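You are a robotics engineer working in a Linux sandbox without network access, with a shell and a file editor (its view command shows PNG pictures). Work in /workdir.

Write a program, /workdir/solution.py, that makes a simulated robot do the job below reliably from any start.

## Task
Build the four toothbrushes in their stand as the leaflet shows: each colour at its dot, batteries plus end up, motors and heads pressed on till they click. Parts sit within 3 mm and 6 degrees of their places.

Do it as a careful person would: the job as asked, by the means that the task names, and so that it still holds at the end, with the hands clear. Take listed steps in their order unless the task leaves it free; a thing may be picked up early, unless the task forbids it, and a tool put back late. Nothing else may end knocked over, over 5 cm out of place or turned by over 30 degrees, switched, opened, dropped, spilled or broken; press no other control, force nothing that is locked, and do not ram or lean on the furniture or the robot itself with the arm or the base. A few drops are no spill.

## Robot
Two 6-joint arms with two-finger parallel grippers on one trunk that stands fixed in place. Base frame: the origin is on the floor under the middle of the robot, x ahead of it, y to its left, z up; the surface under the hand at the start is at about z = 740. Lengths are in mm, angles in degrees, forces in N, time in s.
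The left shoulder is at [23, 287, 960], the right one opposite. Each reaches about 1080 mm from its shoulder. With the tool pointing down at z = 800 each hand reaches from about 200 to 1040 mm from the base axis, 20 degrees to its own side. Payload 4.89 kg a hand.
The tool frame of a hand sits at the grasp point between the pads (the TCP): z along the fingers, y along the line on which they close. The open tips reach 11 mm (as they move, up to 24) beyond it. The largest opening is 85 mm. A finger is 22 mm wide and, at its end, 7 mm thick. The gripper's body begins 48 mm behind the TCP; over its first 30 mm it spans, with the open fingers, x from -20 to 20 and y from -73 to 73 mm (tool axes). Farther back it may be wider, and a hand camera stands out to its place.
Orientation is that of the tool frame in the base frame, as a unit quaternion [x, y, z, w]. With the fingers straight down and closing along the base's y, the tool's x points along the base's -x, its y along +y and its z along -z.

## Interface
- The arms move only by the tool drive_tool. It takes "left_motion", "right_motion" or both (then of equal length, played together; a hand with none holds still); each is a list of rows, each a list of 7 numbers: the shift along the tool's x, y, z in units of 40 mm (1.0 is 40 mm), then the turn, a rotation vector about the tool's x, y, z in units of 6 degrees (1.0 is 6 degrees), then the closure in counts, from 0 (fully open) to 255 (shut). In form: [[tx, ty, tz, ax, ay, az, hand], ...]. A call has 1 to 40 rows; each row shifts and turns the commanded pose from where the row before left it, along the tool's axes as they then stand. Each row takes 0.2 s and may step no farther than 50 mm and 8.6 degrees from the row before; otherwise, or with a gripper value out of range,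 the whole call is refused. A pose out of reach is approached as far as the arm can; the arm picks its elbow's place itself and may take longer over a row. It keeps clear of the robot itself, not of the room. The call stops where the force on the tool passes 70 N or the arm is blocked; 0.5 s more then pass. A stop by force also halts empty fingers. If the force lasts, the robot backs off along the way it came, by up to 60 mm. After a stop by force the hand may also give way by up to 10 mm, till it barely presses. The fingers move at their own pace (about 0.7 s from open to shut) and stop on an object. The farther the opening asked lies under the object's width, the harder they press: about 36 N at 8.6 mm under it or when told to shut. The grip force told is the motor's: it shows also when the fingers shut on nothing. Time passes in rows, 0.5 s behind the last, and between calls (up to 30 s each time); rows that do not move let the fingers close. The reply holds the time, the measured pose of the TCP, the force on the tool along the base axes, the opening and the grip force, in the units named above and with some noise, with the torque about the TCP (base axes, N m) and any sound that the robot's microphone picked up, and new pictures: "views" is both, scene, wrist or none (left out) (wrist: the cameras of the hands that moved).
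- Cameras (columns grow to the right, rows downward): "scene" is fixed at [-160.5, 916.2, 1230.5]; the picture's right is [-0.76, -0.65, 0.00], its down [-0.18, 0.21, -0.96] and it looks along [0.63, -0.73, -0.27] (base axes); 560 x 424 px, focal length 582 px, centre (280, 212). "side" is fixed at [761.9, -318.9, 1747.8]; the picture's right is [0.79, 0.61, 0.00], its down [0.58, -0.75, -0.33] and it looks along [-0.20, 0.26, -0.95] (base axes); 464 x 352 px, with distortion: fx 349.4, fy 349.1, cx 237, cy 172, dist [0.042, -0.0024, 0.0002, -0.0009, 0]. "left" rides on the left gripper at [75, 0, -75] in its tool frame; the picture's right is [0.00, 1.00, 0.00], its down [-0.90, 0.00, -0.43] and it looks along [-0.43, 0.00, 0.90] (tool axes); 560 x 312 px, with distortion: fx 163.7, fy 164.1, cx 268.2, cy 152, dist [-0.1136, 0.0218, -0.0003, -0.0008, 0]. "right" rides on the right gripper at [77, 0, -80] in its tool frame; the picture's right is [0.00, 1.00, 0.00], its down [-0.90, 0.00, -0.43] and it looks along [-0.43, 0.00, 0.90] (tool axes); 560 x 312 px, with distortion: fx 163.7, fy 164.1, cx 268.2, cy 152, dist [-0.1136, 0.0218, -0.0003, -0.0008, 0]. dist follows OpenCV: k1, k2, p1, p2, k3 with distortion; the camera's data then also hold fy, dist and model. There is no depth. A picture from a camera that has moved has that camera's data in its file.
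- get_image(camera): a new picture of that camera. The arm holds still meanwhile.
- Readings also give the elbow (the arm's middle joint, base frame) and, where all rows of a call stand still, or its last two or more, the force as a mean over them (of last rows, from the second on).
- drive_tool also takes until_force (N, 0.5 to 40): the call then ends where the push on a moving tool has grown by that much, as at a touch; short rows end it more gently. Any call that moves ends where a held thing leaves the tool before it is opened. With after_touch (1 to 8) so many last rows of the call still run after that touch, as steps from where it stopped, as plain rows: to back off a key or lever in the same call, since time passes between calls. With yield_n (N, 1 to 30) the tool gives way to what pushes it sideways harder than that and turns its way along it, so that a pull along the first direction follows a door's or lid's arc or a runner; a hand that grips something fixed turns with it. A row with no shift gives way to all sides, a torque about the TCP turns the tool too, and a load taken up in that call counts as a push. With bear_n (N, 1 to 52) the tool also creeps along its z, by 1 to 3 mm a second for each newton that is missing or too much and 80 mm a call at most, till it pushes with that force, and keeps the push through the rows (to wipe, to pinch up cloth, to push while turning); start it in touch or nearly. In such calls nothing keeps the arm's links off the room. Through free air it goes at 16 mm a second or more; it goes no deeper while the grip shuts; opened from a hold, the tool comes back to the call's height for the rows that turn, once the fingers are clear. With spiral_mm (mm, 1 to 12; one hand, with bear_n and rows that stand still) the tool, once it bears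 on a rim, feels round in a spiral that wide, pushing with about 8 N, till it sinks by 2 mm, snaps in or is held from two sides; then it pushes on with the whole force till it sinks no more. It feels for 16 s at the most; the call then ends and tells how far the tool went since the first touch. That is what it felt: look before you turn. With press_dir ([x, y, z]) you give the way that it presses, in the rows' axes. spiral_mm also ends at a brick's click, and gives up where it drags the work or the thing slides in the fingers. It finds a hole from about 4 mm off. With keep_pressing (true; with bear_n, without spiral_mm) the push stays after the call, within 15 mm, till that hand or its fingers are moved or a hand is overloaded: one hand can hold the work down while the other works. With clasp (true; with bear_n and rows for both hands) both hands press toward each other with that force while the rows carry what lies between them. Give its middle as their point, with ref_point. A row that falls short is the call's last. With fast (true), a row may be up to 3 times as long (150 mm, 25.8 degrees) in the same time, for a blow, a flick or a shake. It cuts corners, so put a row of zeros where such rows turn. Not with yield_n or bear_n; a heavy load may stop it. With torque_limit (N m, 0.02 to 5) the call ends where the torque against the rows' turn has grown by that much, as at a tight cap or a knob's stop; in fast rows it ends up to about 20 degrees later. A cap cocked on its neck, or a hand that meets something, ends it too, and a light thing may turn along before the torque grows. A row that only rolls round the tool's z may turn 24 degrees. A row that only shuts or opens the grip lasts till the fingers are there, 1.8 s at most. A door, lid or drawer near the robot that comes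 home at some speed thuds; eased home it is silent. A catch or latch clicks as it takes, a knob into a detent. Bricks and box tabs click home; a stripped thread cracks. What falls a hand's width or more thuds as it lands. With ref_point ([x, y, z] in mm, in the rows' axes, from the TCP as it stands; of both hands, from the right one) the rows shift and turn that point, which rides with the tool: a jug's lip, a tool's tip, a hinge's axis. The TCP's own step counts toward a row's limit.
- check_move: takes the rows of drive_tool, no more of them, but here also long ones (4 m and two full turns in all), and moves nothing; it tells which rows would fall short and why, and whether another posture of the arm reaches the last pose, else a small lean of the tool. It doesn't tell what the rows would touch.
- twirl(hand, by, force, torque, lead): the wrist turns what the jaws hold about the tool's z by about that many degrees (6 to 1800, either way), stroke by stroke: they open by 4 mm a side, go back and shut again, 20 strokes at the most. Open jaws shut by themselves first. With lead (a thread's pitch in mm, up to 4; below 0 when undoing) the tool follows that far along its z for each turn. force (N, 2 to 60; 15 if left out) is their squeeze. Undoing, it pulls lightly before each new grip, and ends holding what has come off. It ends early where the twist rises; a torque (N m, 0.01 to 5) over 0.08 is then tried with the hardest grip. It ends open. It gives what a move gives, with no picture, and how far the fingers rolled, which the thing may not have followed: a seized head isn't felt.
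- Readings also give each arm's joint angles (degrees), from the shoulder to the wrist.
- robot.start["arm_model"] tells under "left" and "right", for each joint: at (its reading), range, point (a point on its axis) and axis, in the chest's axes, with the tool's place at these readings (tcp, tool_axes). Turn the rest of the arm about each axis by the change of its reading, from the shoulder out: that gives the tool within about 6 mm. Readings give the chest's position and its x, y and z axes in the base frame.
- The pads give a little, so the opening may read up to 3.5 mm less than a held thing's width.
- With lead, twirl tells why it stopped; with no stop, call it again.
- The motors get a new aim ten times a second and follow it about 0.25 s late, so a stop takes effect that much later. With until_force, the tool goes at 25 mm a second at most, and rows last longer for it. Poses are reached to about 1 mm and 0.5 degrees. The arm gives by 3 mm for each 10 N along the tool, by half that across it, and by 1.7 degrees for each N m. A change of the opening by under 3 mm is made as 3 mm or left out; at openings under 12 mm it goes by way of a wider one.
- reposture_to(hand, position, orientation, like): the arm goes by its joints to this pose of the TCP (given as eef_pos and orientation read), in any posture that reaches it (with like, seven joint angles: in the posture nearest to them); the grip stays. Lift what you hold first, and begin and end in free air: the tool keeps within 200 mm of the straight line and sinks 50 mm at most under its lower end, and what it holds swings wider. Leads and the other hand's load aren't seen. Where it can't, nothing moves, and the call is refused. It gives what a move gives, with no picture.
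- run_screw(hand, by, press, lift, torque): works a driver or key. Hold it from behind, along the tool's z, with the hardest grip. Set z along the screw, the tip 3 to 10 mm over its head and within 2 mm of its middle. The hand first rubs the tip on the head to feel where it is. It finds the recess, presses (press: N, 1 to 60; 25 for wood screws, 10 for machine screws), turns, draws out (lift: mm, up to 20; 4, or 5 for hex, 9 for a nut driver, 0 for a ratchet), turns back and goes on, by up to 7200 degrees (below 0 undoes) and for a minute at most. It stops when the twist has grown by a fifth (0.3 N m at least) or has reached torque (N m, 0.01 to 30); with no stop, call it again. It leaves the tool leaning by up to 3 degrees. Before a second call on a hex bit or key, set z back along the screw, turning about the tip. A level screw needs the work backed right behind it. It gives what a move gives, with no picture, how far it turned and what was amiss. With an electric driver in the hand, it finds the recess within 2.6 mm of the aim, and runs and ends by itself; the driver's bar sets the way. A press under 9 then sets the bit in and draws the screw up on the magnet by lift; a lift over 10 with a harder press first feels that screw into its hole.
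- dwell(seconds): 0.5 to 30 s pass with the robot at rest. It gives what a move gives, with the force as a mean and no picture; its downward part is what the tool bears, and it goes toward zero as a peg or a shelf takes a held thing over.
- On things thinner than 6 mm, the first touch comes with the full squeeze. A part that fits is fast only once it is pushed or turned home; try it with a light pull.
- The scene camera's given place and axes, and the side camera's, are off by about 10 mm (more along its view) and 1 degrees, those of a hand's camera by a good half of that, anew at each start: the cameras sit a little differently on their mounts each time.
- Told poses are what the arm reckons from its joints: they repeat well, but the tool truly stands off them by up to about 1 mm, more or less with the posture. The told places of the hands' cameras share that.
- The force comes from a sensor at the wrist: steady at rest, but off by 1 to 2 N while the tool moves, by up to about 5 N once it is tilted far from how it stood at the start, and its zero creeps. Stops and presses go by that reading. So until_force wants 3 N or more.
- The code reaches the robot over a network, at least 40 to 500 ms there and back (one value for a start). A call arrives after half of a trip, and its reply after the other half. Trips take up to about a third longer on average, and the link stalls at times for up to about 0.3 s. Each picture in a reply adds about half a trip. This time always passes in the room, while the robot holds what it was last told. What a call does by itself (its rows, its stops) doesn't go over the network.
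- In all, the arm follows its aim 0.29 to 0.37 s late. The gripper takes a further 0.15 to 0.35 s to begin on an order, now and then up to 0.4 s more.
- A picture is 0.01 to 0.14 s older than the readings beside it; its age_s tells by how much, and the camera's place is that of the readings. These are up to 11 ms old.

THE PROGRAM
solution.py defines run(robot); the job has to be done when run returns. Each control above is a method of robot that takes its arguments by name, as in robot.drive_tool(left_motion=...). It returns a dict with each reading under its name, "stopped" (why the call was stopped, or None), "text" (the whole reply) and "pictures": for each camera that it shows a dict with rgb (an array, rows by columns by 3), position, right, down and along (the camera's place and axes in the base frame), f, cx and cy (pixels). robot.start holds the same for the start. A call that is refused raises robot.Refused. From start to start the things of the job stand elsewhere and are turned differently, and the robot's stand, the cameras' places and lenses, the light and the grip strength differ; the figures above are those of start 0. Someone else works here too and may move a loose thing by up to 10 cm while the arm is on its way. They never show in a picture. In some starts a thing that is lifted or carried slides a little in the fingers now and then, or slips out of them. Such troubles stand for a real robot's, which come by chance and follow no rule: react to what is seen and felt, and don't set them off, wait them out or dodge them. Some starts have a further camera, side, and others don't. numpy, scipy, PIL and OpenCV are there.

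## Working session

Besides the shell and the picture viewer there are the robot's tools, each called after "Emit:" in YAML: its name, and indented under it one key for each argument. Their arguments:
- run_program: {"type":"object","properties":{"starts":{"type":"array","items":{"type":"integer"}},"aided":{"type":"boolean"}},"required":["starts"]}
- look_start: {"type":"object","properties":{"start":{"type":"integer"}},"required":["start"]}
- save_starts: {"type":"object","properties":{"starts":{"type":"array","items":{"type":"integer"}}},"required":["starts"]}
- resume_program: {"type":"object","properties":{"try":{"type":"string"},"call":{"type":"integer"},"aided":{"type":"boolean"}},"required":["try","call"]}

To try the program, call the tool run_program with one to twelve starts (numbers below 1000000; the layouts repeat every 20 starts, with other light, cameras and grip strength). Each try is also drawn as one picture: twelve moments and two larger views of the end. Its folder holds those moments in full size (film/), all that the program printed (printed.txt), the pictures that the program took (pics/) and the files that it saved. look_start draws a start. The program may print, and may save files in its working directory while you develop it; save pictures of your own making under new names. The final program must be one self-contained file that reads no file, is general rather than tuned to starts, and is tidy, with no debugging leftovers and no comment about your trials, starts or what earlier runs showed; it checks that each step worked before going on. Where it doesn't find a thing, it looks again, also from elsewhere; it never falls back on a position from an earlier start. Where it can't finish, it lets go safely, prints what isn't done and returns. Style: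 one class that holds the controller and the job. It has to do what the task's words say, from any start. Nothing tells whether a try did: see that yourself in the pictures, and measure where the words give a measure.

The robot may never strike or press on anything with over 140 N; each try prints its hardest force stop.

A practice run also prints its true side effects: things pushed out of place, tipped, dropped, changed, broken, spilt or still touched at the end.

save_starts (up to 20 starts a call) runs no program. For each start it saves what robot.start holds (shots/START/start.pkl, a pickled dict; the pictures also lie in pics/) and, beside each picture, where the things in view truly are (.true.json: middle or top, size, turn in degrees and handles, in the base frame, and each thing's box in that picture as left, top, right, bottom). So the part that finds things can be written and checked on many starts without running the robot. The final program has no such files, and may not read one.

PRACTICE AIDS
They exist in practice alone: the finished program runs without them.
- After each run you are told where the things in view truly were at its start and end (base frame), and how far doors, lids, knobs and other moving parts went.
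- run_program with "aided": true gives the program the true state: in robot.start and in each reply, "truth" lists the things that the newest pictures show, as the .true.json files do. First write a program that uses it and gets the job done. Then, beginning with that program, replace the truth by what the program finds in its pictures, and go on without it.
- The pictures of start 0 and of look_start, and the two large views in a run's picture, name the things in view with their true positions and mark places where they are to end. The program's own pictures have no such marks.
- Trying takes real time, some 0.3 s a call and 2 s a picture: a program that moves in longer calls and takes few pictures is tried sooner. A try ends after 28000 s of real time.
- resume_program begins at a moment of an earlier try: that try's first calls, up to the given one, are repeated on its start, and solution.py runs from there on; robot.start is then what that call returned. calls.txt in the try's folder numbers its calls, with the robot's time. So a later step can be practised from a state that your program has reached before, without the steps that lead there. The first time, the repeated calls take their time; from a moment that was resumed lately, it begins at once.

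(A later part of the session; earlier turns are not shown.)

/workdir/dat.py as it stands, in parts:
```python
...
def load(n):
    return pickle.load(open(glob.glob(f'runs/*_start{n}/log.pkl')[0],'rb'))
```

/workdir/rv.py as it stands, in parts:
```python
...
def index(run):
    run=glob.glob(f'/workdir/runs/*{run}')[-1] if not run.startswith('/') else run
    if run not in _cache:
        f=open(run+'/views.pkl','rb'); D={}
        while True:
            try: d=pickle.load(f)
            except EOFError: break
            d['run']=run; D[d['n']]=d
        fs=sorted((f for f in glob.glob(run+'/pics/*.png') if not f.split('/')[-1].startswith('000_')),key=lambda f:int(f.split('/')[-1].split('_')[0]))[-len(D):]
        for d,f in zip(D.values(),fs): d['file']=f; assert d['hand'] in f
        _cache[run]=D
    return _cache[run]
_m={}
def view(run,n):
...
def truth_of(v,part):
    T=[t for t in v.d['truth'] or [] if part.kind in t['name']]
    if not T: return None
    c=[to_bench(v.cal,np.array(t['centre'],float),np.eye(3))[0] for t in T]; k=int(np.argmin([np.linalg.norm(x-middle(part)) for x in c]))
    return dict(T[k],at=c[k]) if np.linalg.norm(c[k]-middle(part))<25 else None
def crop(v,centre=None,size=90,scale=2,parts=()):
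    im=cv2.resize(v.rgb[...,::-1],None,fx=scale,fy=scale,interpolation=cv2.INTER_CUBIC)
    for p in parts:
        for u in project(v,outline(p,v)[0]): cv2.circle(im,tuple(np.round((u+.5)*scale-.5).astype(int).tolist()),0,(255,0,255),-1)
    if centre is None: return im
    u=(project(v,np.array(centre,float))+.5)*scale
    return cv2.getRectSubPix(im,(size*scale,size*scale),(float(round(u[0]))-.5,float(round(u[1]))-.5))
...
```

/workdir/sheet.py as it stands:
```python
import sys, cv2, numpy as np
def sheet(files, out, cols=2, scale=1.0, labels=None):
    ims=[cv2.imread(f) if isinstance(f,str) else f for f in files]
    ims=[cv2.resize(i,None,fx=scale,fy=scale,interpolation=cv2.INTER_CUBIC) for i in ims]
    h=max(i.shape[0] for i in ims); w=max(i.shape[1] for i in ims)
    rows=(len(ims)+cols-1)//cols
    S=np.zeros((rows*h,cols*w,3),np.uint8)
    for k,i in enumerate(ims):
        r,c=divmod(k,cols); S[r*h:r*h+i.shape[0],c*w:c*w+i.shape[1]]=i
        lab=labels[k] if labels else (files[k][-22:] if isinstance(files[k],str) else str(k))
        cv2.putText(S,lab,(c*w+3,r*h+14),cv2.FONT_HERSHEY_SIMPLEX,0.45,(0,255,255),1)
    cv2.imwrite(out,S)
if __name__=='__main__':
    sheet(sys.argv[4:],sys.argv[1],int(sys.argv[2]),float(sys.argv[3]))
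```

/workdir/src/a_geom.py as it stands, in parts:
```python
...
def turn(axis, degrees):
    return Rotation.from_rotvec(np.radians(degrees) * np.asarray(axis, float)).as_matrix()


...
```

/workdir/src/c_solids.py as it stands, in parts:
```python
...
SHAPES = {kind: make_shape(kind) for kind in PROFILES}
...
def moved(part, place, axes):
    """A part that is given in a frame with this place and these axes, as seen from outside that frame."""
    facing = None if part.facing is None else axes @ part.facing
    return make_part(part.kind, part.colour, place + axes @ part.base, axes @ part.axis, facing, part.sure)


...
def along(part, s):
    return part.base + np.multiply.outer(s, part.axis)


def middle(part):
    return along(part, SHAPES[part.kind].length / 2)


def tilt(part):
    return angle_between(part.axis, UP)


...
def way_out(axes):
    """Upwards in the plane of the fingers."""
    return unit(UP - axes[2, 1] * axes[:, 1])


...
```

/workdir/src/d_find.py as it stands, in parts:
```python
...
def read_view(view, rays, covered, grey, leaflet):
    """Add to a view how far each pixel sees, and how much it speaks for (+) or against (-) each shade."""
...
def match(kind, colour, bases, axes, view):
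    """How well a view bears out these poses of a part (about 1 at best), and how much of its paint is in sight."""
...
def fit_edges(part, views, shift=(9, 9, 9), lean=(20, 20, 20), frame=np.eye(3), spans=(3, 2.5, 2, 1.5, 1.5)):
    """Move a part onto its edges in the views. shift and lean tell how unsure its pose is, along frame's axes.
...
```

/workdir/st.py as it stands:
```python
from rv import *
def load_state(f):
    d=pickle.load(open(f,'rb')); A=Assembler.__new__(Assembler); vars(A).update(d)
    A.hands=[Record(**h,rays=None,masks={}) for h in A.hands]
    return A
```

Emit:
run_program:
  starts: [202,203,207,208,209,212,217,220]
  aided: true

```text
start 202: the program ran to its end; ended at 1445 s after 710 calls; force stops 0; side effects: none; picture: runs/014_start202/film.png
truly, at the start (base frame, mm): toothbrush barrel middle [747.0, 245.0, 789.0], turned -178.0 degrees; toothbrush battery middle [443.0, 5.0, 747.0], turned -89.0 degrees; toothbrush barrel middle [796.0, 176.0, 777.0], turned -52.0 degrees; toothbrush battery middle [501.0, 241.0, 777.0], turned -122.0 degrees; toothbrush barrel middle [827.0, -104.0, 752.0], turned 88.0 degrees; toothbrush battery middle [608.0, 186.0, 777.0], turned -105.0 degrees; toothbrush barrel middle [737.0, 50.0, 789.0], turned -109.0 degrees; toothbrush battery middle [500.0, -85.0, 777.0], turned -124.0 degrees; red banded motor middle [731.0, -272.0, 766.0], turned -14.0 degrees; brush head middle [559.0, -355.0, 790.0], turned -90.0 degrees; yellow banded motor middle [734.0, -444.0, 752.0], turned 100.0 degrees; brush head middle [559.0, -205.0, 790.0], turned -90.0 degrees; green banded motor middle [605.0, -228.0, 764.0], turned 87.0 degrees; brush head middle [559.0, -305.0, 790.0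], turned -90.0 degrees; blue banded motor middle [644.0, -330.0, 764.0], turned 90.0 degrees; brush head middle [559.0, -255.0, 790.0], turned -90.0 degrees
truly, at the end (base frame, mm): toothbrush barrel middle [669.0, 49.0, 797.0], turned -179.0 degrees; toothbrush battery middle [669.0, 49.0, 799.0], turned 155.0 degrees; toothbrush barrel middle [669.0, -10.0, 797.0], turned -37.0 degrees; toothbrush battery middle [669.0, -10.0, 799.0], turned -116.0 degrees; toothbrush barrel middle [668.0, -70.0, 797.0], turned 135.0 degrees; toothbrush battery middle [669.0, -129.0, 799.0], turned -161.0 degrees; toothbrush barrel middle [670.0, -129.0, 797.0], turned -95.0 degrees; toothbrush battery middle [668.0, -70.0, 799.0], turned -146.0 degrees; red banded motor middle [669.0, 49.0, 864.0], turned -92.0 degrees; brush head middle [668.0, 49.0, 918.0], turned -90.0 degrees; yellow banded motor middle [669.0, -10.0, 864.0], turned -89.0 degrees; brush head middle [667.0, -10.0, 918.0], turned -90.0 degrees; green banded motor middle [668.0, -70.0, 864.0], turned -91.0 degrees; brush head middle [667.0, -70.0, 918.0], turned -90.0 degrees; blue banded motor middle [670.0, -129.0, 864.0], turned -90.0 degrees; brush head middle [668.0, -129.0, 918.0], turned -91.0 degrees
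All four toothbrushes are built.
calls 710 pics 177 sim 1445 real 2044 cpu 82 mem 230

start 203: the program ran to its end; ended at 1993 s after 942 calls; force stops 0; side effects: none; picture: runs/014_start203/film.png
truly, at the start (base frame, mm): toothbrush barrel middle [858.0, 101.0, 755.0], turned 86.0 degrees; toothbrush battery middle [559.0, 434.0, 765.0], turned 68.0 degrees; toothbrush barrel middle [693.0, 218.0, 789.0], turned 129.0 degrees; toothbrush battery middle [703.0, 455.0, 765.0], turned 156.0 degrees; toothbrush barrel middle [843.0, -43.0, 777.0], turned -21.0 degrees; toothbrush battery middle [594.0, -61.0, 777.0], turned 29.0 degrees; toothbrush barrel middle [845.0, 35.0, 777.0], turned 46.0 degrees; toothbrush battery middle [489.0, -76.0, 747.0], turned 87.0 degrees; red banded motor middle [650.0, -171.0, 764.0], turned -178.0 degrees; brush head middle [609.0, -255.0, 790.0], turned -90.0 degrees; yellow banded motor middle [809.0, -241.0, 764.0], turned 91.0 degrees; brush head middle [609.0, -105.0, 790.0], turned -90.0 degrees; green banded motor middle [649.0, -119.0, 764.0], turned -47.0 degrees; brush head middle [609.0, -205.0, 790.0], turned -90.0 degrees; blue banded motor middle [746.0, -205.0, 794.0], turned -90.0 degrees; brush head middle [609.0, -155.0, 790.0], turned -90.0 degrees
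truly, at the end (base frame, mm): toothbrush barrel middle [719.0, 150.0, 797.0], turned 68.0 degrees; toothbrush battery middle [720.0, 30.0, 799.0], turned 52.0 degrees; toothbrush barrel middle [719.0, 89.0, 797.0], turned 130.0 degrees; toothbrush battery middle [720.0, -31.0, 799.0], turned -61.0 degrees; toothbrush barrel middle [719.0, 30.0, 797.0], turned -36.0 degrees; toothbrush battery middle [719.0, 89.0, 799.0], turned 66.0 degrees; toothbrush barrel middle [720.0, -31.0, 797.0], turned 61.0 degrees; toothbrush battery middle [720.0, 151.0, 799.0], turned 95.0 degrees; red banded motor middle [719.0, 150.0, 864.0], turned -91.0 degrees; brush head middle [718.0, 150.0, 918.0], turned -90.0 degrees; yellow banded motor middle [719.0, 89.0, 864.0], turned -91.0 degrees; brush head middle [717.0, 89.0, 918.0], turned -90.0 degrees; green banded motor middle [719.0, 30.0, 864.0], turned -86.0 degrees; brush head middle [718.0, 29.0, 918.0], turned -89.0 degrees; blue banded motor middle [720.0, -31.0, 864.0], turned -90.0 degrees; brush head middle [718.0, -31.0, 919.0], turned -90.0 degrees
Setback: the blue battery is not where it was.
Setback: the blue battery cannot be taken as it lies.
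Setback: the blue battery is not where it was.
Setback: the blue battery is not where it was.
Setback: the blue battery is not where it was.
Setback: the blue battery is not where it was.
Setback: the blue battery is not where it was.
Setback: the blue battery is not where it was.
Setback: something is in the way of the fingers.
Setback: something is in the way of the fingers.
Setback: something is in the way of the fingers.
Setback: something is in the way of the fingers.
Setback: something is in the way of the fingers.
Setback: something is in the way of the fingers.
Setback: the red head does not go in.
All four toothbrushes are built.
calls 942 pics 264 sim 1993 real 2650 cpu 109 mem 221

start 207: the program ran to its end; ended at 1731 s after 729 calls; force stops 0; side effects: none; picture: runs/014_start207/film.png
truly, at the start (base frame, mm): toothbrush barrel middle [707.0, 279.0, 789.0], turned -18.0 degrees; toothbrush battery middle [729.0, 408.0, 765.0], turned 93.0 degrees; toothbrush barrel middle [836.0, 227.0, 777.0], turned 26.0 degrees; toothbrush battery middle [522.0, 171.0, 777.0], turned 139.0 degrees; toothbrush barrel middle [798.0, 163.0, 789.0], turned -115.0 degrees; toothbrush battery middle [668.0, 216.0, 777.0], turned 93.0 degrees; toothbrush barrel middle [868.0, 288.0, 752.0], turned 92.0 degrees; toothbrush battery middle [608.0, -42.0, 777.0], turned -3.0 degrees; red banded motor middle [699.0, -207.0, 764.0], turned -38.0 degrees; brush head middle [609.0, -305.0, 790.0], turned -90.0 degrees; yellow banded motor middle [764.0, -389.0, 752.0], turned 178.0 degrees; brush head middle [609.0, -155.0, 790.0], turned -90.0 degrees; green banded motor middle [850.0, -159.0, 752.0], turned 6.0 degrees; brush head middle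 [609.0, -255.0, 790.0], turned -90.0 degrees; blue banded motor middle [672.0, -269.0, 764.0], turned -121.0 degrees; brush head middle [609.0, -205.0, 790.0], turned -90.0 degrees
truly, at the end (base frame, mm): toothbrush barrel middle [719.0, 100.0, 797.0], turned -18.0 degrees; toothbrush battery middle [719.0, -80.0, 799.0], turned 82.0 degrees; toothbrush barrel middle [719.0, 39.0, 797.0], turned 26.0 degrees; toothbrush battery middle [719.0, -21.0, 799.0], turned 154.0 degrees; toothbrush barrel middle [719.0, -21.0, 797.0], turned -99.0 degrees; toothbrush battery middle [720.0, 39.0, 799.0], turned 99.0 degrees; toothbrush barrel middle [719.0, -80.0, 797.0], turned 24.0 degrees; toothbrush battery middle [718.0, 100.0, 799.0], turned 24.0 degrees; red banded motor middle [719.0, 100.0, 864.0], turned -92.0 degrees; brush head middle [717.0, 100.0, 918.0], turned -91.0 degrees; yellow banded motor middle [719.0, 39.0, 864.0], turned -92.0 degrees; brush head middle [718.0, 39.0, 918.0], turned -90.0 degrees; green banded motor middle [719.0, -21.0, 864.0], turned -89.0 degrees; brush head middle [718.0, -21.0, 918.0], turned -90.0 degrees; blue banded motor middle [719.0, -80.0, 864.0], turned -90.0 degrees; brush head middle [717.0, -80.0, 918.0], turned -91.0 degrees
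All four toothbrushes are built.
calls 729 pics 187 sim 1730 real 2287 cpu 80 mem 230

start 208: the program ran to its end; ended at 1644 s after 763 calls; force stops 0; side effects: none; picture: runs/014_start208/film.png
truly, at the start (base frame, mm): toothbrush barrel middle [688.0, -64.0, 789.0], turned 78.0 degrees; toothbrush battery middle [392.0, 169.0, 747.0], turned 90.0 degrees; toothbrush barrel middle [586.0, 148.0, 789.0], turned -12.0 degrees; toothbrush battery middle [454.0, 131.0, 777.0], turned 173.0 degrees; toothbrush barrel middle [586.0, 216.0, 789.0], turned 40.0 degrees; toothbrush battery middle [608.0, 373.0, 765.0], turned -27.0 degrees; toothbrush barrel middle [765.0, 95.0, 752.0], turned 86.0 degrees; toothbrush battery middle [447.0, -73.0, 777.0], turned -11.0 degrees; red banded motor middle [553.0, -271.0, 764.0], turned 171.0 degrees; brush head middle [509.0, -355.0, 790.0], turned -90.0 degrees; yellow banded motor middle [632.0, -442.0, 752.0], turned -104.0 degrees; brush head middle [509.0, -205.0, 790.0], turned -90.0 degrees; green banded motor middle [694.0, -221.0, 764.0], turned 123.0 degrees; brush head middle [509.0, -305.0, 790.0], turned -90.0 degrees; blue banded motor middle [595.0, -332.0, 764.0], turned -121.0 degrees; brush head middle [509.0, -255.0, 790.0], turned -90.0 degrees
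truly, at the end (base frame, mm): toothbrush barrel middle [619.0, 50.0, 797.0], turned 63.0 degrees; toothbrush battery middle [619.0, 50.0, 799.0], turned -50.0 degrees; toothbrush barrel middle [619.0, -10.0, 797.0], turned 3.0 degrees; toothbrush battery middle [620.0, -10.0, 799.0], turned 140.0 degrees; toothbrush barrel middle [620.0, -70.0, 797.0], turned 55.0 degrees; toothbrush battery middle [620.0, -130.0, 799.0], turned -42.0 degrees; toothbrush barrel middle [620.0, -131.0, 797.0], turned -19.0 degrees; toothbrush battery middle [619.0, -70.0, 799.0], turned -46.0 degrees; red banded motor middle [619.0, 50.0, 864.0], turned -92.0 degrees; brush head middle [617.0, 50.0, 918.0], turned -91.0 degrees; yellow banded motor middle [619.0, -10.0, 864.0], turned -90.0 degrees; brush head middle [618.0, -10.0, 918.0], turned -91.0 degrees; green banded motor middle [620.0, -70.0, 864.0], turned -91.0 degrees; brush head middle [618.0, -70.0, 918.0], turned -90.0 degrees; blue banded motor middle [620.0, -131.0, 864.0], turned -91.0 degrees; brush head middle [618.0, -131.0, 918.0], turned -90.0 degrees
Setback: the blue barrel has moved.
All four toothbrushes are built.
calls 763 pics 193 sim 1644 real 2231 cpu 116 mem 226

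start 209: the program ran to its end; ended at 2351 s after 1145 calls; force stops 0; side effects: brush blue motor on the floor; picture: runs/014_start209/film.png
truly, at the start (base frame, mm): toothbrush barrel middle [704.0, 159.0, 789.0], turned 7.0 degrees; toothbrush battery middle [624.0, 363.0, 765.0], turned 171.0 degrees; toothbrush barrel middle [693.0, 226.0, 789.0], turned -41.0 degrees; toothbrush battery middle [541.0, 214.0, 777.0], turned -54.0 degrees; toothbrush barrel middle [745.0, 154.0, 777.0], turned -104.0 degrees; toothbrush battery middle [554.0, 326.0, 765.0], turned -174.0 degrees; toothbrush barrel middle [734.0, -88.0, 777.0], turned -7.0 degrees; toothbrush battery middle [444.0, -64.0, 777.0], turned -73.0 degrees; red banded motor middle [742.0, -251.0, 753.0], turned 61.0 degrees; brush head middle [509.0, -355.0, 790.0], turned -90.0 degrees; yellow banded motor middle [697.0, -409.0, 753.0], turned -157.0 degrees; brush head middle [509.0, -205.0, 790.0], turned -90.0 degrees; green banded motor middle [646.0, -205.0, 794.0], turned -90.0 degrees; brush head middle [509.0, -305.0, 790.0], turned -90.0 degrees; blue banded motor middle [612.0, -298.0, 764.0], turned -16.0 degrees; brush head middle [509.0, -255.0, 790.0], turned -90.0 degrees
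truly, at the end (base frame, mm): toothbrush barrel middle [620.0, 50.0, 797.0], turned 23.0 degrees; toothbrush battery middle [620.0, -129.0, 799.0], turned -156.0 degrees; toothbrush barrel middle [620.0, -10.0, 797.0], turned -43.0 degrees; toothbrush battery middle [619.0, -10.0, 799.0], turned -53.0 degrees; toothbrush barrel middle [619.0, -69.0, 797.0], turned -91.0 degrees; toothbrush battery middle [620.0, -69.0, 799.0], turned -172.0 degrees; toothbrush barrel middle [620.0, -129.0, 797.0], turned -23.0 degrees; toothbrush battery middle [620.0, 51.0, 799.0], turned -22.0 degrees; red banded motor middle [620.0, 50.0, 864.0], turned -88.0 degrees; brush head middle [618.0, 51.0, 918.0], turned -89.0 degrees; yellow banded motor middle [620.0, -10.0, 864.0], turned -91.0 degrees; brush head middle [618.0, -10.0, 918.0], turned -90.0 degrees; green banded motor middle [619.0, -69.0, 864.0], turned -87.0 degrees; brush head middle [618.0, -69.0, 918.0], turned -89.0 degrees; blue banded motor middle [188.0, 249.0, 12.0], turned 42.0 degrees; brush head middle [509.0, -255.0, 790.0], turned -90.0 degrees
Setback: the blue battery cannot be taken as it lies.
Setback: the blue battery is not where it was.
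Setback: the spot is not free.
Setback: the spot is not free.
Setback: the spot is not free.
Setback: the spot is not free.
Setback: the motor left the fingers.
Setback: the spot is not free.
Setback: the spot is not free.
Setback: the spot is not free.
Setback: the spot is not free.
Setback: the motor left the fingers.
Setback: the blue motor is not to be found.
Setback: the blue motor is not to be found.
Setback: the blue motor is not to be found.
Setback: the blue motor is not to be found.
Setback: the blue motor is not to be found.
Setback: the blue motor is not to be found.
Setback: the blue motor is not to be found.
Setback: the blue motor is not to be found.
Setback: the blue motor is not to be found.
Setback: the blue motor is not to be found.
Setback: the blue motor is not to be found.
Setback: the blue motor is not to be found.
Setback: the red head does not go in.
Not fitted: blue motor, blue head.
calls 1145 pics 394 sim 2351 real 2898 cpu 155 mem 228

start 212: the program ran to its end; ended at 1632 s after 694 calls; force stops 0; side effects: none; picture: runs/014_start212/film.png
truly, at the start (base frame, mm): toothbrush barrel middle [692.0, 187.0, 789.0], turned 34.0 degrees; toothbrush battery middle [786.0, 275.0, 765.0], turned -63.0 degrees; toothbrush barrel middle [792.0, 193.0, 789.0], turned -114.0 degrees; toothbrush battery middle [603.0, 289.0, 765.0], turned 128.0 degrees; toothbrush barrel middle [790.0, 0.0, 789.0], turned 178.0 degrees; toothbrush battery middle [561.0, -136.0, 777.0], turned -24.0 degrees; toothbrush barrel middle [699.0, 126.0, 789.0], turned -35.0 degrees; toothbrush battery middle [566.0, -38.0, 777.0], turned -151.0 degrees; red banded motor middle [683.0, -338.0, 764.0], turned 11.0 degrees; brush head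 middle [609.0, -405.0, 790.0], turned -90.0 degrees; yellow banded motor middle [727.0, -465.0, 755.0], turned -113.0 degrees; brush head middle [609.0, -255.0, 790.0], turned -90.0 degrees; green banded motor middle [796.0, -257.0, 764.0], turned 113.0 degrees; brush head middle [609.0, -355.0, 790.0], turned -90.0 degrees; blue banded motor middle [850.0, -333.0, 753.0], turned -110.0 degrees; brush head middle [609.0, -305.0, 790.0], turned -90.0 degrees
truly, at the end (base frame, mm): toothbrush barrel middle [719.0, 0.0, 797.0], turned 50.0 degrees; toothbrush battery middle [719.0, -180.0, 799.0], turned -64.0 degrees; toothbrush barrel middle [719.0, -60.0, 797.0], turned -114.0 degrees; toothbrush battery middle [719.0, -120.0, 799.0], turned 134.0 degrees; toothbrush barrel middle [719.0, -121.0, 797.0], turned 163.0 degrees; toothbrush battery middle [719.0, 0.0, 799.0], turned 32.0 degrees; toothbrush barrel middle [719.0, -181.0, 797.0], turned -66.0 degrees; toothbrush battery middle [719.0, -60.0, 799.0], turned 178.0 degrees; red banded motor middle [719.0, 0.0, 864.0], turned -90.0 degrees; brush head middle [717.0, 0.0, 918.0], turned -90.0 degrees; yellow banded motor middle [719.0, -60.0, 864.0], turned -91.0 degrees; brush head middle [718.0, -60.0, 918.0], turned -88.0 degrees; green banded motor middle [719.0, -121.0, 864.0], turned -91.0 degrees; brush head middle [718.0, -121.0, 918.0], turned -90.0 degrees; blue banded motor middle [719.0, -181.0, 864.0], turned -93.0 degrees; brush head middle [717.0, -181.0, 918.0], turned -89.0 degrees
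Setback: the fingers missed the yellow head.
All four toothbrushes are built.
calls 694 pics 181 sim 1632 real 2191 cpu 70 mem 220

start 217: the program ran to its end; ended at 1753 s after 772 calls; force stops 0; side effects: none; picture: runs/014_start217/film.png
truly, at the start (base frame, mm): toothbrush barrel middle [723.0, 19.0, 752.0], turned 93.0 degrees; toothbrush battery middle [419.0, 369.0, 777.0], turned 122.0 degrees; toothbrush barrel middle [640.0, 244.0, 789.0], turned 84.0 degrees; toothbrush battery middle [671.0, 436.0, 765.0], turned -87.0 degrees; toothbrush barrel middle [652.0, 83.0, 789.0], turned 133.0 degrees; toothbrush battery middle [489.0, 245.0, 777.0], turned -136.0 degrees; toothbrush barrel middle [695.0, 105.0, 777.0], turned 98.0 degrees; toothbrush battery middle [491.0, -34.0, 777.0], turned -138.0 degrees; red banded motor middle [692.0, -141.0, 752.0], turned -95.0 degrees; brush head middle [459.0, -255.0, 790.0], turned -90.0 degrees; yellow banded motor middle [690.0, -277.0, 753.0], turned 42.0 degrees; brush head middle [459.0, -105.0, 790.0], turned -90.0 degrees; green banded motor middle [540.0, -103.0, 764.0], turned -23.0 degrees; brush head middle [459.0, -205.0, 790.0], turned -90.0 degrees; blue banded motor middle [750.0, -200.0, 752.0], turned 28.0 degrees; brush head middle [459.0, -155.0, 790.0], turned -90.0 degrees
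truly, at the end (base frame, mm): toothbrush barrel middle [570.0, 149.0, 797.0], turned -132.0 degrees; toothbrush battery middle [569.0, 30.0, 799.0], turned 103.0 degrees; toothbrush barrel middle [569.0, 89.0, 797.0], turned 89.0 degrees; toothbrush barrel middle [570.0, 29.0, 797.0], turned 147.0 degrees; toothbrush battery middle [569.0, 89.0, 799.0], turned -132.0 degrees; toothbrush barrel middle [570.0, -30.0, 797.0], turned 98.0 degrees; toothbrush battery middle [570.0, 149.0, 799.0], turned -100.0 degrees; red banded motor middle [570.0, 149.0, 864.0], turned -91.0 degrees; brush head middle [568.0, 149.0, 918.0], turned -89.0 degrees; yellow banded motor middle [569.0, 89.0, 864.0], turned -92.0 degrees; brush head middle [567.0, 89.0, 918.0], turned -91.0 degrees; green banded motor middle [570.0, 29.0, 864.0], turned -92.0 degrees; brush head middle [568.0, 29.0, 918.0], turned -90.0 degrees; blue banded motor middle [570.0, -30.0, 864.0], turned -91.0 degrees; brush head middle [568.0, -30.0, 918.0], turned -90.0 degrees
Setback: the blue barrel is not where it was.
Setback: the blue battery is not where it was.
All four toothbrushes are built.
calls 772 pics 203 sim 1753 real 2312 cpu 96 mem 225

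start 220: the program ran to its end; ended at 1455 s after 770 calls; force stops 0; side effects: none; picture: runs/014_start220/film.png
truly, at the start (base frame, mm): toothbrush barrel middle [793.0, 332.0, 777.0], turned -97.0 degrees; toothbrush battery middle [597.0, 168.0, 777.0], turned 175.0 degrees; toothbrush barrel middle [744.0, 321.0, 789.0], turned -111.0 degrees; toothbrush battery middle [495.0, -2.0, 777.0], turned -163.0 degrees; toothbrush barrel middle [753.0, 249.0, 789.0], turned 158.0 degrees; toothbrush battery middle [664.0, 373.0, 765.0], turned 137.0 degrees; toothbrush barrel middle [811.0, 64.0, 752.0], turned 89.0 degrees; toothbrush battery middle [491.0, 66.0, 777.0], turned 94.0 degrees; red banded motor middle [744.0, -225.0, 766.0], turned -5.0 degrees; brush head middle [559.0, -305.0, 790.0], turned -90.0 degrees; yellow banded motor middle [651.0, -392.0, 752.0], turned 90.0 degrees; brush head middle [559.0, -155.0, 790.0], turned -90.0 degrees; green banded motor middle [754.0, -160.0, 764.0], turned 113.0 degrees; brush head middle [559.0, -255.0, 790.0], turned -90.0 degrees; blue banded motor middle [629.0, -241.0, 764.0], turned -8.0 degrees; brush head middle [559.0, -205.0, 790.0], turned -90.0 degrees
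truly, at the end (base frame, mm): toothbrush barrel middle [668.0, 100.0, 797.0], turned -97.0 degrees; toothbrush battery middle [669.0, 100.0, 799.0], turned -172.0 degrees; toothbrush barrel middle [670.0, 40.0, 797.0], turned -110.0 degrees; toothbrush battery middle [669.0, -80.0, 799.0], turned 165.0 degrees; toothbrush barrel middle [669.0, -19.0, 797.0], turned 159.0 degrees; toothbrush battery middle [668.0, -20.0, 799.0], turned 132.0 degrees; toothbrush barrel middle [669.0, -80.0, 797.0], turned -25.0 degrees; toothbrush battery middle [670.0, 40.0, 799.0], turned 121.0 degrees; red banded motor middle [668.0, 100.0, 864.0], turned -94.0 degrees; brush head middle [667.0, 100.0, 918.0], turned -90.0 degrees; yellow banded motor middle [670.0, 40.0, 864.0], turned -92.0 degrees; brush head middle [668.0, 40.0, 918.0], turned -90.0 degrees; green banded motor middle [669.0, -19.0, 864.0], turned -91.0 degrees; brush head middle [667.0, -19.0, 918.0], turned -90.0 degrees; blue banded motor middle [669.0, -80.0, 864.0], turned -91.0 degrees; brush head middle [667.0, -79.0, 918.0], turned -90.0 degrees
Setback: the green battery is not where it was.
Setback: the green battery cannot be taken as it lies.
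Setback: the green battery is not where it was.
All four toothbrushes are built.
calls 770 pics 213 sim 1455 real 2047 cpu 99 mem 230
```

```bash
cd /workdir
L=runs/014_start209/log.txt; n=$(grep -n "spot is not free" $L | head -1 | cut -d: -f1); sed -n "$((n-11)),$((n+32))p" $L | cut -c1-190
```

```text
[404 t863 r1143]  examined motor/yellow right [402, 404] mot:y m(-0.4,30.1,110.9) t0.0 f179.9  | true d(0.7,-0.7,1.3) t0 yaw-91.0
[404 t863 r1145] == advance motor/red
[408 t873 r1155]   locate True d(0.1,0.7,-0.1) met0.81 like1.77 
[408 t873 r1155]  examined motor/red right [406, 408] mot:r m(122.5,-210.7,1.2) t86.9 a145  | true d(0.8,-0.9,-0.0) t88 yaw60.0
[408 t873 r1155]  plan right m-0.9 slant65 roll0 down22 open40 gap5.2 {'upright': True, 'spot': '(-120,0,0)', 'yaw': 90.0, 'cost': 0.0}
[410 t884 r1163]   guarded False F(-1.6,-0.7,0.5) w39.9 tcp(135.7,-219.8,63.5)
[411 t884 r1164]   last look d(0.0,0.2,0.0) met0.81 like1.19  | true d(0.8,-0.9,-0.0) t88 yaw60.0
[412 t887 r1167]   guarded False F(-1.3,-0.7,0.5) w39.9 tcp(135.3,-220.0,18.0)
[413 t889 r1170]   grip 0 F(-1.3,-0.7,0.7) w23.9 tcp(135.3,-220.0,18.0)
[417 t899 r1186]   load False mot:r m(-119.8,0.6,121.9) t0.3  | true d(0.2,-0.1,-0.8) t1 yaw-112.0
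[418 t902 r1193]   guarded True F(-1.4,-1.6,1.9) w22.8 foot(-119.66,0.40,32.32) t0.2
[418 t902 r1193]  SETBACK the spot is not free
[422 t907 r1200]   load False mot:r m(-119.6,0.7,122.1) t0.3  | true d(-0.0,3.8,-33.0) t23 yaw-122.0
[423 t910 r1206]   guarded True F(-2.1,-2.0,2.2) w22.8 foot(-119.86,1.10,32.32) t0.2
[427 t915 r1213]   load False mot:r m(-119.3,1.0,121.3) t0.3  | true d(-0.3,4.5,-32.2) t23 yaw-122.0
[428 t919 r1219]   guarded True F(-1.7,-2.2,1.6) w22.8 foot(-119.46,1.60,32.12) t0.2
[431 t923 r1225]   off aim F(-1.2,-1.8,0.2) w22.8 foot(-119.80,2.23,85.70) t0.3
[433 t925 r1228]   load False mot:r m(-120.3,0.1,120.9) t0.3  | true d(0.6,4.4,-32.8) t24 yaw-122.0
[434 t928 r1234]   guarded True F(-1.4,-2.3,1.3) w22.8 foot(-120.08,0.35,32.19) t0.3
[434 t928 r1235] == advance motor/blue
[436 t937 r1249]  SETBACK the motor left the fingers
[436 t937 r1249]  LOSE motor/red (-6.1,-267.8,95.8) recover
[436 t937 r1250] == advance motor/blue
[443 t952 r1266]  pick_out [('motor/red', 'None')]
[447 t959 r1275]   locate True d(0.0,0.0,-0.1) met0.85 like1.62 
[447 t959 r1275]  examined motor/blue right [445, 447] mot:b m(-7.4,-258.2,11.9) t89.8 a-103  | true d(0.8,-0.3,0.2) t91 yaw-16.0
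[447 t959 r1277]  plan right m-6.5 slant65 roll-14 down28 open40 gap-0.1 {'upright': True, 'spot': '(-120,0,0)', 'yaw': 90.0, 'cost': 0.0}
[449 t970 r1287]   guarded False F(-0.6,-1.1,0.3) w40.7 tcp(-21.7,-244.7,78.8)
[450 t970 r1287]   last look d(-0.4,-0.4,0.1) met0.78 like1.65  | true d(0.8,-0.3,0.2) t91 yaw-16.0
[451 t974 r1291]   guarded False F(-0.7,-0.9,-0.1) w40.3 tcp(-10.5,-246.9,34.7)
[452 t976 r1295]   grip 0 F(-0.4,-1.5,1.4) w23.6 tcp(-10.6,-247.2,35.4)
[456 t984 r1310]   load False mot:b m(-120.3,-0.3,122.6) t0.0  | true d(-0.4,-0.3,0.6) t1 yaw67.0
[457 t986 r1314]   guarded True F(-1.4,-1.6,2.5) w23.6 foot(-119.98,-0.26,64.97) t0.0
[457 t986 r1314]  SETBACK the spot is not free
[460 t989 r1321]   load False mot:b m(-120.8,0.4,121.3) t0.1  | true d(0.1,0.0,-0.2) t1 yaw67.0
[461 t992 r1327]   guarded True F(-1.9,-1.5,2.3) w23.6 foot(-120.68,0.24,64.87) t0.0
[464 t995 r1334]   load False mot:b m(-120.5,0.2,121.6) t0.1  | true d(-0.2,-0.8,0.5) t1 yaw67.0
[465 t997 r1338]   guarded True F(-1.8,-2.0,2.4) w23.6 foot(-120.59,1.06,64.86) t0.1
[468 t1000 r1345]   load False mot:b m(-120.6,1.1,121.7) t0.1  | true d(-0.1,-0.7,0.4) t1 yaw67.0
[469 t1003 r1351]   guarded True F(-1.0,-2.0,1.3) w23.6 foot(-120.58,0.84,64.97) t0.0
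[469 t1003 r1351] == advance motor/red
[469 t1003 r1351]  search_all motor/red
[471 t1004 r1364]   !! thud None
[471 t1012 r1364]  SETBACK the motor left the fingers
```

```bash
cd /workdir && grep -A22 "advance battery/blue" runs/014_start217/log.txt | tail -23 | cut -c1-170
```

```text
[324 t708 r935] == advance battery/blue
[330 t717 r946]  pick_out [('battery/blue', 'None')]
[330 t717 r946]  search_all battery/blue
[364 t787 r1023]  pick_out [('battery/blue', 'bat:b m(102.2,376.6,12.5) t0.0'), ('motor/red', 'mot:r m(122.7,-201.2,-0.1) t89.2 a-94'), ('motor/yellow', 'mot:y m(120.5,-3
[368 t802 r1039]   locate True d(-0.3,-0.2,-0.0) met0.87 like0.74 
[368 t802 r1039]  examined battery/blue left [366, 368] bat:b m(101.9,376.4,12.5) t0.0  | true d(-0.7,-0.3,-0.3) t0 yaw-87.0
[368 t802 r1039]  plan left m-0.0 slant0 roll-0 down0 open30 gap33.3 {'yaw': 0.0, 'cost': 0.0}
[370 t810 r1045]   guarded False F(-0.6,0.2,-0.6) w30.4 tcp(101.5,376.4,92.0)
[371 t810 r1046]   last look d(0.2,-0.2,-0.0) met0.78 like0.56  | true d(-0.7,-0.3,-0.3) t0 yaw-87.0
[372 t813 r1049]   guarded False F(-0.3,-0.1,-0.3) w30.4 tcp(101.6,376.5,48.3)
[373 t815 r1051]   grip 0 F(0.0,-0.1,-0.3) w14.1 tcp(101.6,376.4,48.2)
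[377 t822 r1063]   load False bat:b m(-0.7,-90.6,135.6) t0.2  | true d(-1.3,-0.2,-0.4) t0 yaw-102.0
[378 t823 r1066]   steer (-0.40,0.09,-2.00)
[379 t824 r1068]   steer (-0.18,0.29,-2.50)
[380 t826 r1070]   steer (0.62,-0.11,-1.80)
[381 t827 r1072]   steer (-0.28,0.09,-1.80)
[382 t829 r1077]   guarded False F(-0.2,0.3,-0.6) w14.1 foot(-0.73,-90.20,74.90) t0.2
[383 t832 r1088]   guarded False F(-0.5,-0.6,-0.6) w14.1 foot(-0.43,-90.50,49.00) t0.2
[384 t834 r1091]   grip 22 F(-0.7,-0.2,-0.4) w22.0 tcp(-0.8,-90.6,109.3)
[389 t843 r1100]   locate True d(-0.0,0.7,0.0) met0.85 like0.84 (np.float64(1.6862371769675772), None)
[389 t843 r1100]  examined barrel/blue left [387, 389] bar:b m(-0.5,-89.8,45.5) t0.0  | true d(-0.6,-0.0,-1.2) t0 yaw98.0
[389 t843 r1102] == advance motor/yellow
[395 t860 r1119]   locate True d(-1.1,-0.8,0.5) met0.78 like1.60 
```

```bash
cd /workdir && cat > t6.py <<'EOF'
from rv import *
run=sys.argv[1]; ns=[int(x) for x in sys.argv[2:]]
ims=[]
for n in ns:
    v=view(run,n); ps=[moved(v.d['load'],*v.tool)] if v.d['load'] else []
    ims.append(crop(v,scale=1,parts=ps))
sheet(ims,'tmp.png',2,1.0,[str(n) for n in ns])
EOF
python3 t6.py 014_start209 417 422 456 460; sed -n '418,419p;457,458p' runs/014_start209/calls.txt | cut -c1-250; grep -h "guarded True" runs/014*/log.txt | grep foot | sed -E 's/.*foot\([^,]*,[^,]*,([^)]*)\).*/\1/' | sort -n | tr '\n' ' '
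```

```text
418 902.3 s drive_tool
419 903.8 s drive_tool
457 985.9 s drive_tool
458 987.4 s drive_tool
-2.60 -1.77 -1.55 -0.76 -0.70 -0.64 -0.56 -0.51 -0.33 -0.32 -0.30 -0.16 -0.14 -0.03 -0.00 0.08 0.10 0.13 0.18 0.18 0.32 0.35 0.36 0.38 0.67 0.74 0.74 0.77 0.77 0.80 0.87 0.92 0.98 1.01 1.19 1.23 1.27 1.33 1.40 1.57 1.67 1.73 2.29 2.49 7.60 7.70 7.70 7.70 7.80 7.90 7.90 7.90 7.90 7.90 7.90 7.90 7.90 7.90 7.90 8.00 8.00 8.00 8.00 8.00 8.00 8.00 8.00 8.00 8.00 8.10 8.10 8.10 8.10 8.20 8.20 11.50 11.60 11.85 11.98 12.07 12.11 12.14 12.27 12.29 12.41 12.63 24.23 32.12 32.19 32.32 32.32 64.86 64.87 64.97 64.97 146.80 147.00 147.00 147.10 
```

View /workdir/tmp.png

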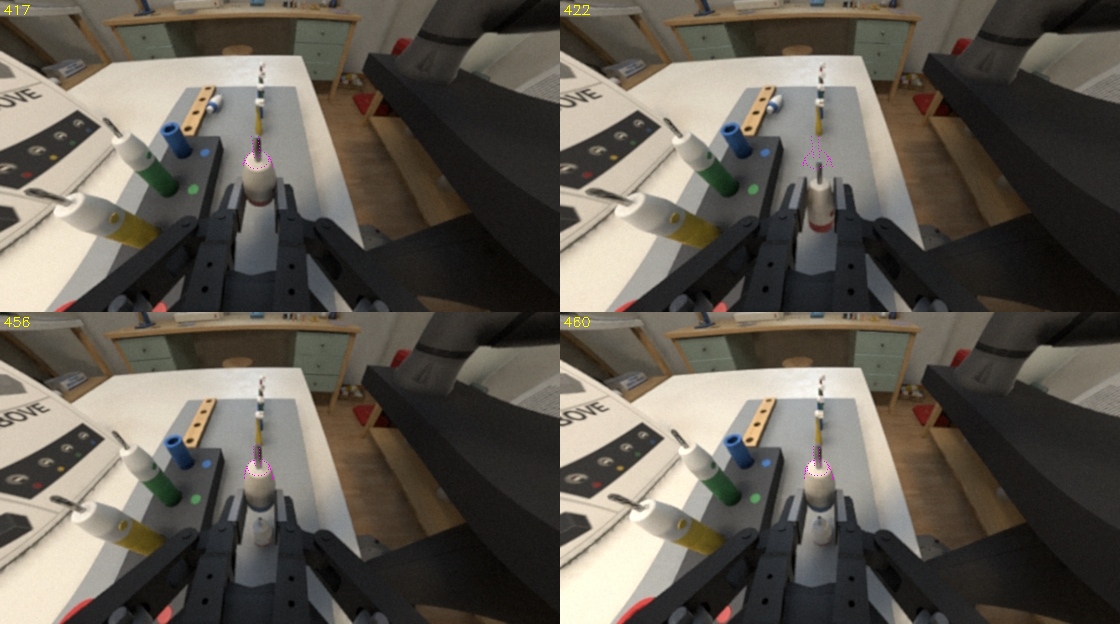

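```bash
cd /workdir && python3 - <<'EOF'
import re,glob
for f in sorted(glob.glob('runs/01[34]*/log.txt')):
    n=0; out=[]
    for l in open(f):
        m=re.search(r'\[(\d+) .*load \w+ (\S+) m\S+ t([\d.]+).*true d(\([^)]*\)) t(\d+)',l)
        if m:
            n+=1; d=eval(m[4])
            if max(map(abs,d))>2.5 or abs(float(m[3])-int(m[5]))>3.5: out.append(f'{m[1]} {m[2]} d{m[4]} t{m[3]}/{m[5]}')
    print(f[5:17],n,out[:5])
EOF
grep -h "!!" runs/01[34]*/log.txt | sed -E 's/.*!! //' | sort | uniq -c; L=runs/014_start209/log.txt; grep -A14 "^\[471 t1012" $L | cut -c1-200 | head -16; grep -B12 -A3 "foot(.*,24.23)" runs/014*/log.txt | cut -c15-190 | tail -9
```

```text
013_start200 30 ['82 bar:b d(1.6,-0.7,-1.0) t0.0/179', '164 bar:b d(-0.9,-0.3,0.6) t0.2/179', '244 bar:b d(-0.4,0.4,0.6) t0.1/179', '325 bar:b d(-1.2,0.0,1.0) t0.2/179', '679 mot:y d(1.7,0.4,-0.8) t0.2/4']
013_start201 35 []
013_start206 21 []
013_start210 30 ['147 bar:y d(1.3,0.1,1.6) t0.3/180']
014_start202 24 []
014_start203 26 ['527 mot:r d(0.5,-0.6,-13.3) t90.2/103', '757 hea:r d(-3.2,0.4,1.1) t0.2/3', '769 hea:r d(-2.9,1.3,0.2) t0.2/2', '781 hea:r d(-2.7,1.1,2.1) t0.4/2', '839 hea:g d(-2.6,0.9,0.2) t0.4/1']
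014_start207 23 []
014_start208 26 ['131 bar:b d(-0.3,0.3,-0.7) t0.2/180']
014_start209 27 ['422 mot:r d(-0.0,3.8,-33.0) t0.3/23', '427 mot:r d(-0.3,4.5,-32.2) t0.3/23', '433 mot:r d(0.6,4.4,-32.8) t0.3/24']
014_start212 22 []
014_start217 24 ['89 bar:r d(-0.1,0.6,1.2) t0.1/180', '404 mot:y d(0.6,-1.2,-0.4) t0.2/4', '624 hea:r d(-3.0,0.3,-1.0) t0.4/0', '663 hea:y d(-2.6,-0.2,-0.9) t0.3/0']
014_start220 22 []
     89 snap None
      1 thud None
[471 t1012 r1364]  SETBACK the motor left the fingers
[471 t1012 r1364]  LOSE motor/blue (-44.8,-148.1,130.0) recover
[471 t1012 r1364] == advance motor/red
[477 t1025 r1379]  pick_out [('motor/blue', 'None')]
[477 t1025 r1379]  search_all motor/red
[496 t1067 r1422]   off aim F(-0.2,0.2,0.5) w85.1 tcp(-52.6,159.8,149.3)
[512 t1092 r1450]  pick_out [('motor/red', 'mot:r m(-101.6,59.0,12.4) t88.7 a102'), ('motor/blue', 'None'), ('head/red', 'hea:r m(-108.0,-314.9,37.7) t0.0'), ('head/yellow', 'hea:y m(-108.0,-165.0,37.
[516 t1105 r1463]   locate True d(-0.5,0.0,-0.3) met0.85 like1.76 
[516 t1105 r1463]  examined motor/red left [514, 516] mot:r m(-102.2,59.0,12.1) t89.4 a101  | true d(1.3,-0.6,-0.8) t91 yaw12.0
[516 t1105 r1463]  plan left m-0.6 slant52 roll0 down37 open40 gap3.1 {'upright': True, 'spot': '(-120,20,0)', 'yaw': -90.0, 'cost': 0.0}
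[518 t1112 r1470]   guarded False F(0.5,0.9,0.7) w39.5 tcp(-99.0,49.8,74.6)
[519 t1112 r1470]   last look d(0.4,0.7,-0.0) met0.73 like1.34  | true d(1.3,-0.6,-0.8) t91 yaw12.0
[520 t1115 r1473]   guarded False F(0.2,0.4,0.8) w39.5 tcp(-101.0,48.9,29.2)
[521 t1117 r1477]   grip 0 F(0.6,0.4,1.3) w23.9 tcp(-101.0,49.0,29.2)
[525 t1124 r1490]   load False mot:r m(-119.3,18.9,121.6) t0.1  | true d(0.3,0.6,-1.3) t1 yaw-23.0
[526 t1128 r1497]   guarded False F(-0.6,-1.1,0.9) w23.9 foot(-118.93,19.03,7.25) t0.0
203/log.txt-[520 t1067 r1406]   guarded False F(1.0,0.1,-0.1) w40.0 tcp(-53.9,-228.8,73.2)
203/log.txt-[521 t1067 r1406]   last look d(-0.2,-0.1,-0.0) met0.95 like1.78  | true d(0.2,0.1,0.9) t91 yaw95.0
203/log.txt-[522 t1071 r1409]   guarded False F(0.1,0.5,-0.5) w40.0 tcp(-53.5,-227.2,27.6)
203/log.txt-[523 t1072 r1412]   grip 0 F(0.2,0.8,0.0) w23.7 tcp(-53.4,-227.0,27.7)
203/log.txt-[527 t1077 r1424]   load False mot:r m(-119.1,-1.2,96.9) t90.2 a-180  | true d(0.5,-0.6,-13.3) t103 yaw148.0
203/log.txt:[528 t1082 r1432]   guarded True F(0.0,0.4,-0.5) w23.7 foot(-82.46,-1.58,24.23) t90.2
203/log.txt-[529 t1083 r1434]   grip 36 F(0.3,0.3,-0.2) w36.3 tcp(-102.4,-1.6,40.3)
203/log.txt-[530 t1085 r1435]   off aim F(0.4,0.3,-1.1) w36.6 tcp(-102.6,-1.7,85.5)
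203/log.txt-[530 t1085 r1435] == advance motor/red
```

```bash
cd /workdir && cat > mkheld.py <<'EOF'
from rv import *
import rv
out=[]
for run in sorted(glob.glob('/workdir/runs/01[34]_*')):
    D=index(run)
    for n,d in D.items():
        if d['why']!='check_load': continue
        v=view(run,n); last=list(D.values())[-1]
        grey=[x for x in D.values() if x['hand']==d['hand']][-1]['grey']
        read_view(v,rv._m[(run,d['hand'])],False,grey,last['leaflet'])
        p=moved(d['load'],*v.tool); t=truth_of(v,p)
        if t and t['tilt']>170: continue
        v.parts=list(d['parts'].values()); v.top=d['load'].axis[2]<-.95; del v.d
        v.tag=f'{run[-3:]}/{n}'; v.slid=v.tag in ('209/422','209/427','209/433','203/527'); v.part=p; v.true=t
        out.append(v)
pickle.dump(out,open('held.pkl','wb')); print(len(out))
EOF
python3 mkheld.py
cat > t7.py <<'EOF'
from rv import *
H=pickle.load(open('held.pkl','rb')); rng=np.random.default_rng(0)
def shifted(p,place,ax,drop,deg,side=0):
    R=turn(ax[:,1],deg); out=way_out(ax)
    return moved(p,place-R@place-drop*out+side*np.cross(out,ax[:,1]),R)
def gap(a,b): return np.linalg.norm(along(a,np.array([0,SHAPES[a.kind].length]))-along(b,np.array([0,SHAPES[a.kind].length])),axis=1).max()
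def fits(p,v):
    place,ax=v.tool; res=[]
    for drop,deg in [(0,0)]+list(product((0,5,10,16,23,31),(-22,-11,0,11,22))):
        f,met=fit_edges(shifted(p,place,ax,drop,deg),[v],(3,.3,3),(.3,5,.3),ax,(4,2.5,1.5))
        s,shown=match(p.kind,p.colour,f.base[None],f.axis[None],v)
        res.append((f,met,s[0]/max(shown[0],.15),drop,deg))
    return res
if __name__=='__main__':
  out=[]
  t0=time.time()
  for v in H[int(sys.argv[1])::2]:
    place,ax=v.tool
    r0=fits(v.part,v)
    drop,deg=rng.uniform(5,20),rng.uniform(-15,15)
    fake=shifted(v.part,place,ax,-drop,deg)
    r1=fits(fake,v)
    out.append((v.tag,v.part,v.top,v.slid,v.true,r0,fake,r1,drop,deg))
  pickle.dump(out,open(f't7_{sys.argv[1]}.pkl','wb')); print(time.time()-t0,len(out))
EOF
(python3 t7.py 0 & python3 t7.py 1; wait)
```

```text
Traceback (most recent call last):
  File "/workdir/mkheld.py", line 11, in <module>
    p=moved(d['load'],*v.tool); t=truth_of(v,p)
  File "<string>", line 327, in moved
AttributeError: 'types.SimpleNamespace' object has no attribute 'sure'
Traceback (most recent call last):
  File "/workdir/t7.py", line 2, in <module>
    H=pickle.load(open('held.pkl','rb')); rng=np.random.default_rng(0)
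                  ~~~~^^^^^^^^^^^^^^^^^
FileNotFoundError: [Errno 2] No such file or directory: 'held.pkl'
Traceback (most recent call last):
  File "/workdir/t7.py", line 2, in <module>
    H=pickle.load(open('held.pkl','rb')); rng=np.random.default_rng(0)
                  ~~~~^^^^^^^^^^^^^^^^^
FileNotFoundError: [Errno 2] No such file or directory: 'held.pkl'
```

```bash
cd /workdir && sed -i "s/^            d\['run'\]=run; D\[d\['n'\]\]=d/            d['run']=run; D[d['n']]=d\n            for p in [*d['parts'].values(),d['load']]:\n                if p is not None and not hasattr(p,'sure'): p.sure=False/" rv.py && python3 mkheld.py && (python3 t7.py 0 & python3 t7.py 1; wait)
cat > t8.py <<'EOF'
from t7 import *
D=pickle.load(open('t7_0.pkl','rb'))+pickle.load(open('t7_1.pkl','rb'))
np.set_printoptions(suppress=True,precision=2,linewidth=200)
for w in (0,.3,.6):
  G={}
  for tag,p,top,sl,t,r0,fake,r1,drop,deg in D:
    sc=lambda r:r[1]+w*min(r[2],3)
    b0=max(r0,key=sc); b1=max(r1,key=sc)
    if sl: print(w,tag,'gain',round(sc(b0)-sc(r0[0]),2),'err',(t['at']-middle(b0[0])).round(1),round(tilt(b0[0])),t['tilt']); continue
    G.setdefault((p.kind,top),[]).append((gap(b0[0],p),(sc(b0)-sc(r0[0]))*(gap(b0[0],p)>5),gap(b1[0],p),sc(b1)-sc(r1[0]),gap(r0[0][0],p),gap(r1[0][0],fake)))
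  for k,g in G.items():
    g=np.array(g); print(w,k,len(g),'null gap',np.percentile(g[:,0],[50,90,100]).round(1),'false gain',np.percentile(g[:,1],[90,100]),'| est err',np.percentile(g[:,2],[50,90]).round(1),'gain',np.percentile(g[:,3],[10,30,50]))
EOF
python3 t8.py
```

```text
303
35.92176127433777 151
36.11155343055725 152
0 203/527 gain 0.29 err [ 0.1 -0.8  0.7] 101 103Traceback (most recent call last):
  File "/workdir/t8.py", line 9, in <module>
    if sl: print(w,tag,'gain',round(sc(b0)-sc(r0[0]),2),'err',(t['at']-middle(b0[0])).round(1),round(tilt(b0[0])),t['tilt']); continue
                                                               ~^^^^^^
TypeError: 'NoneType' object is not subscriptable
```

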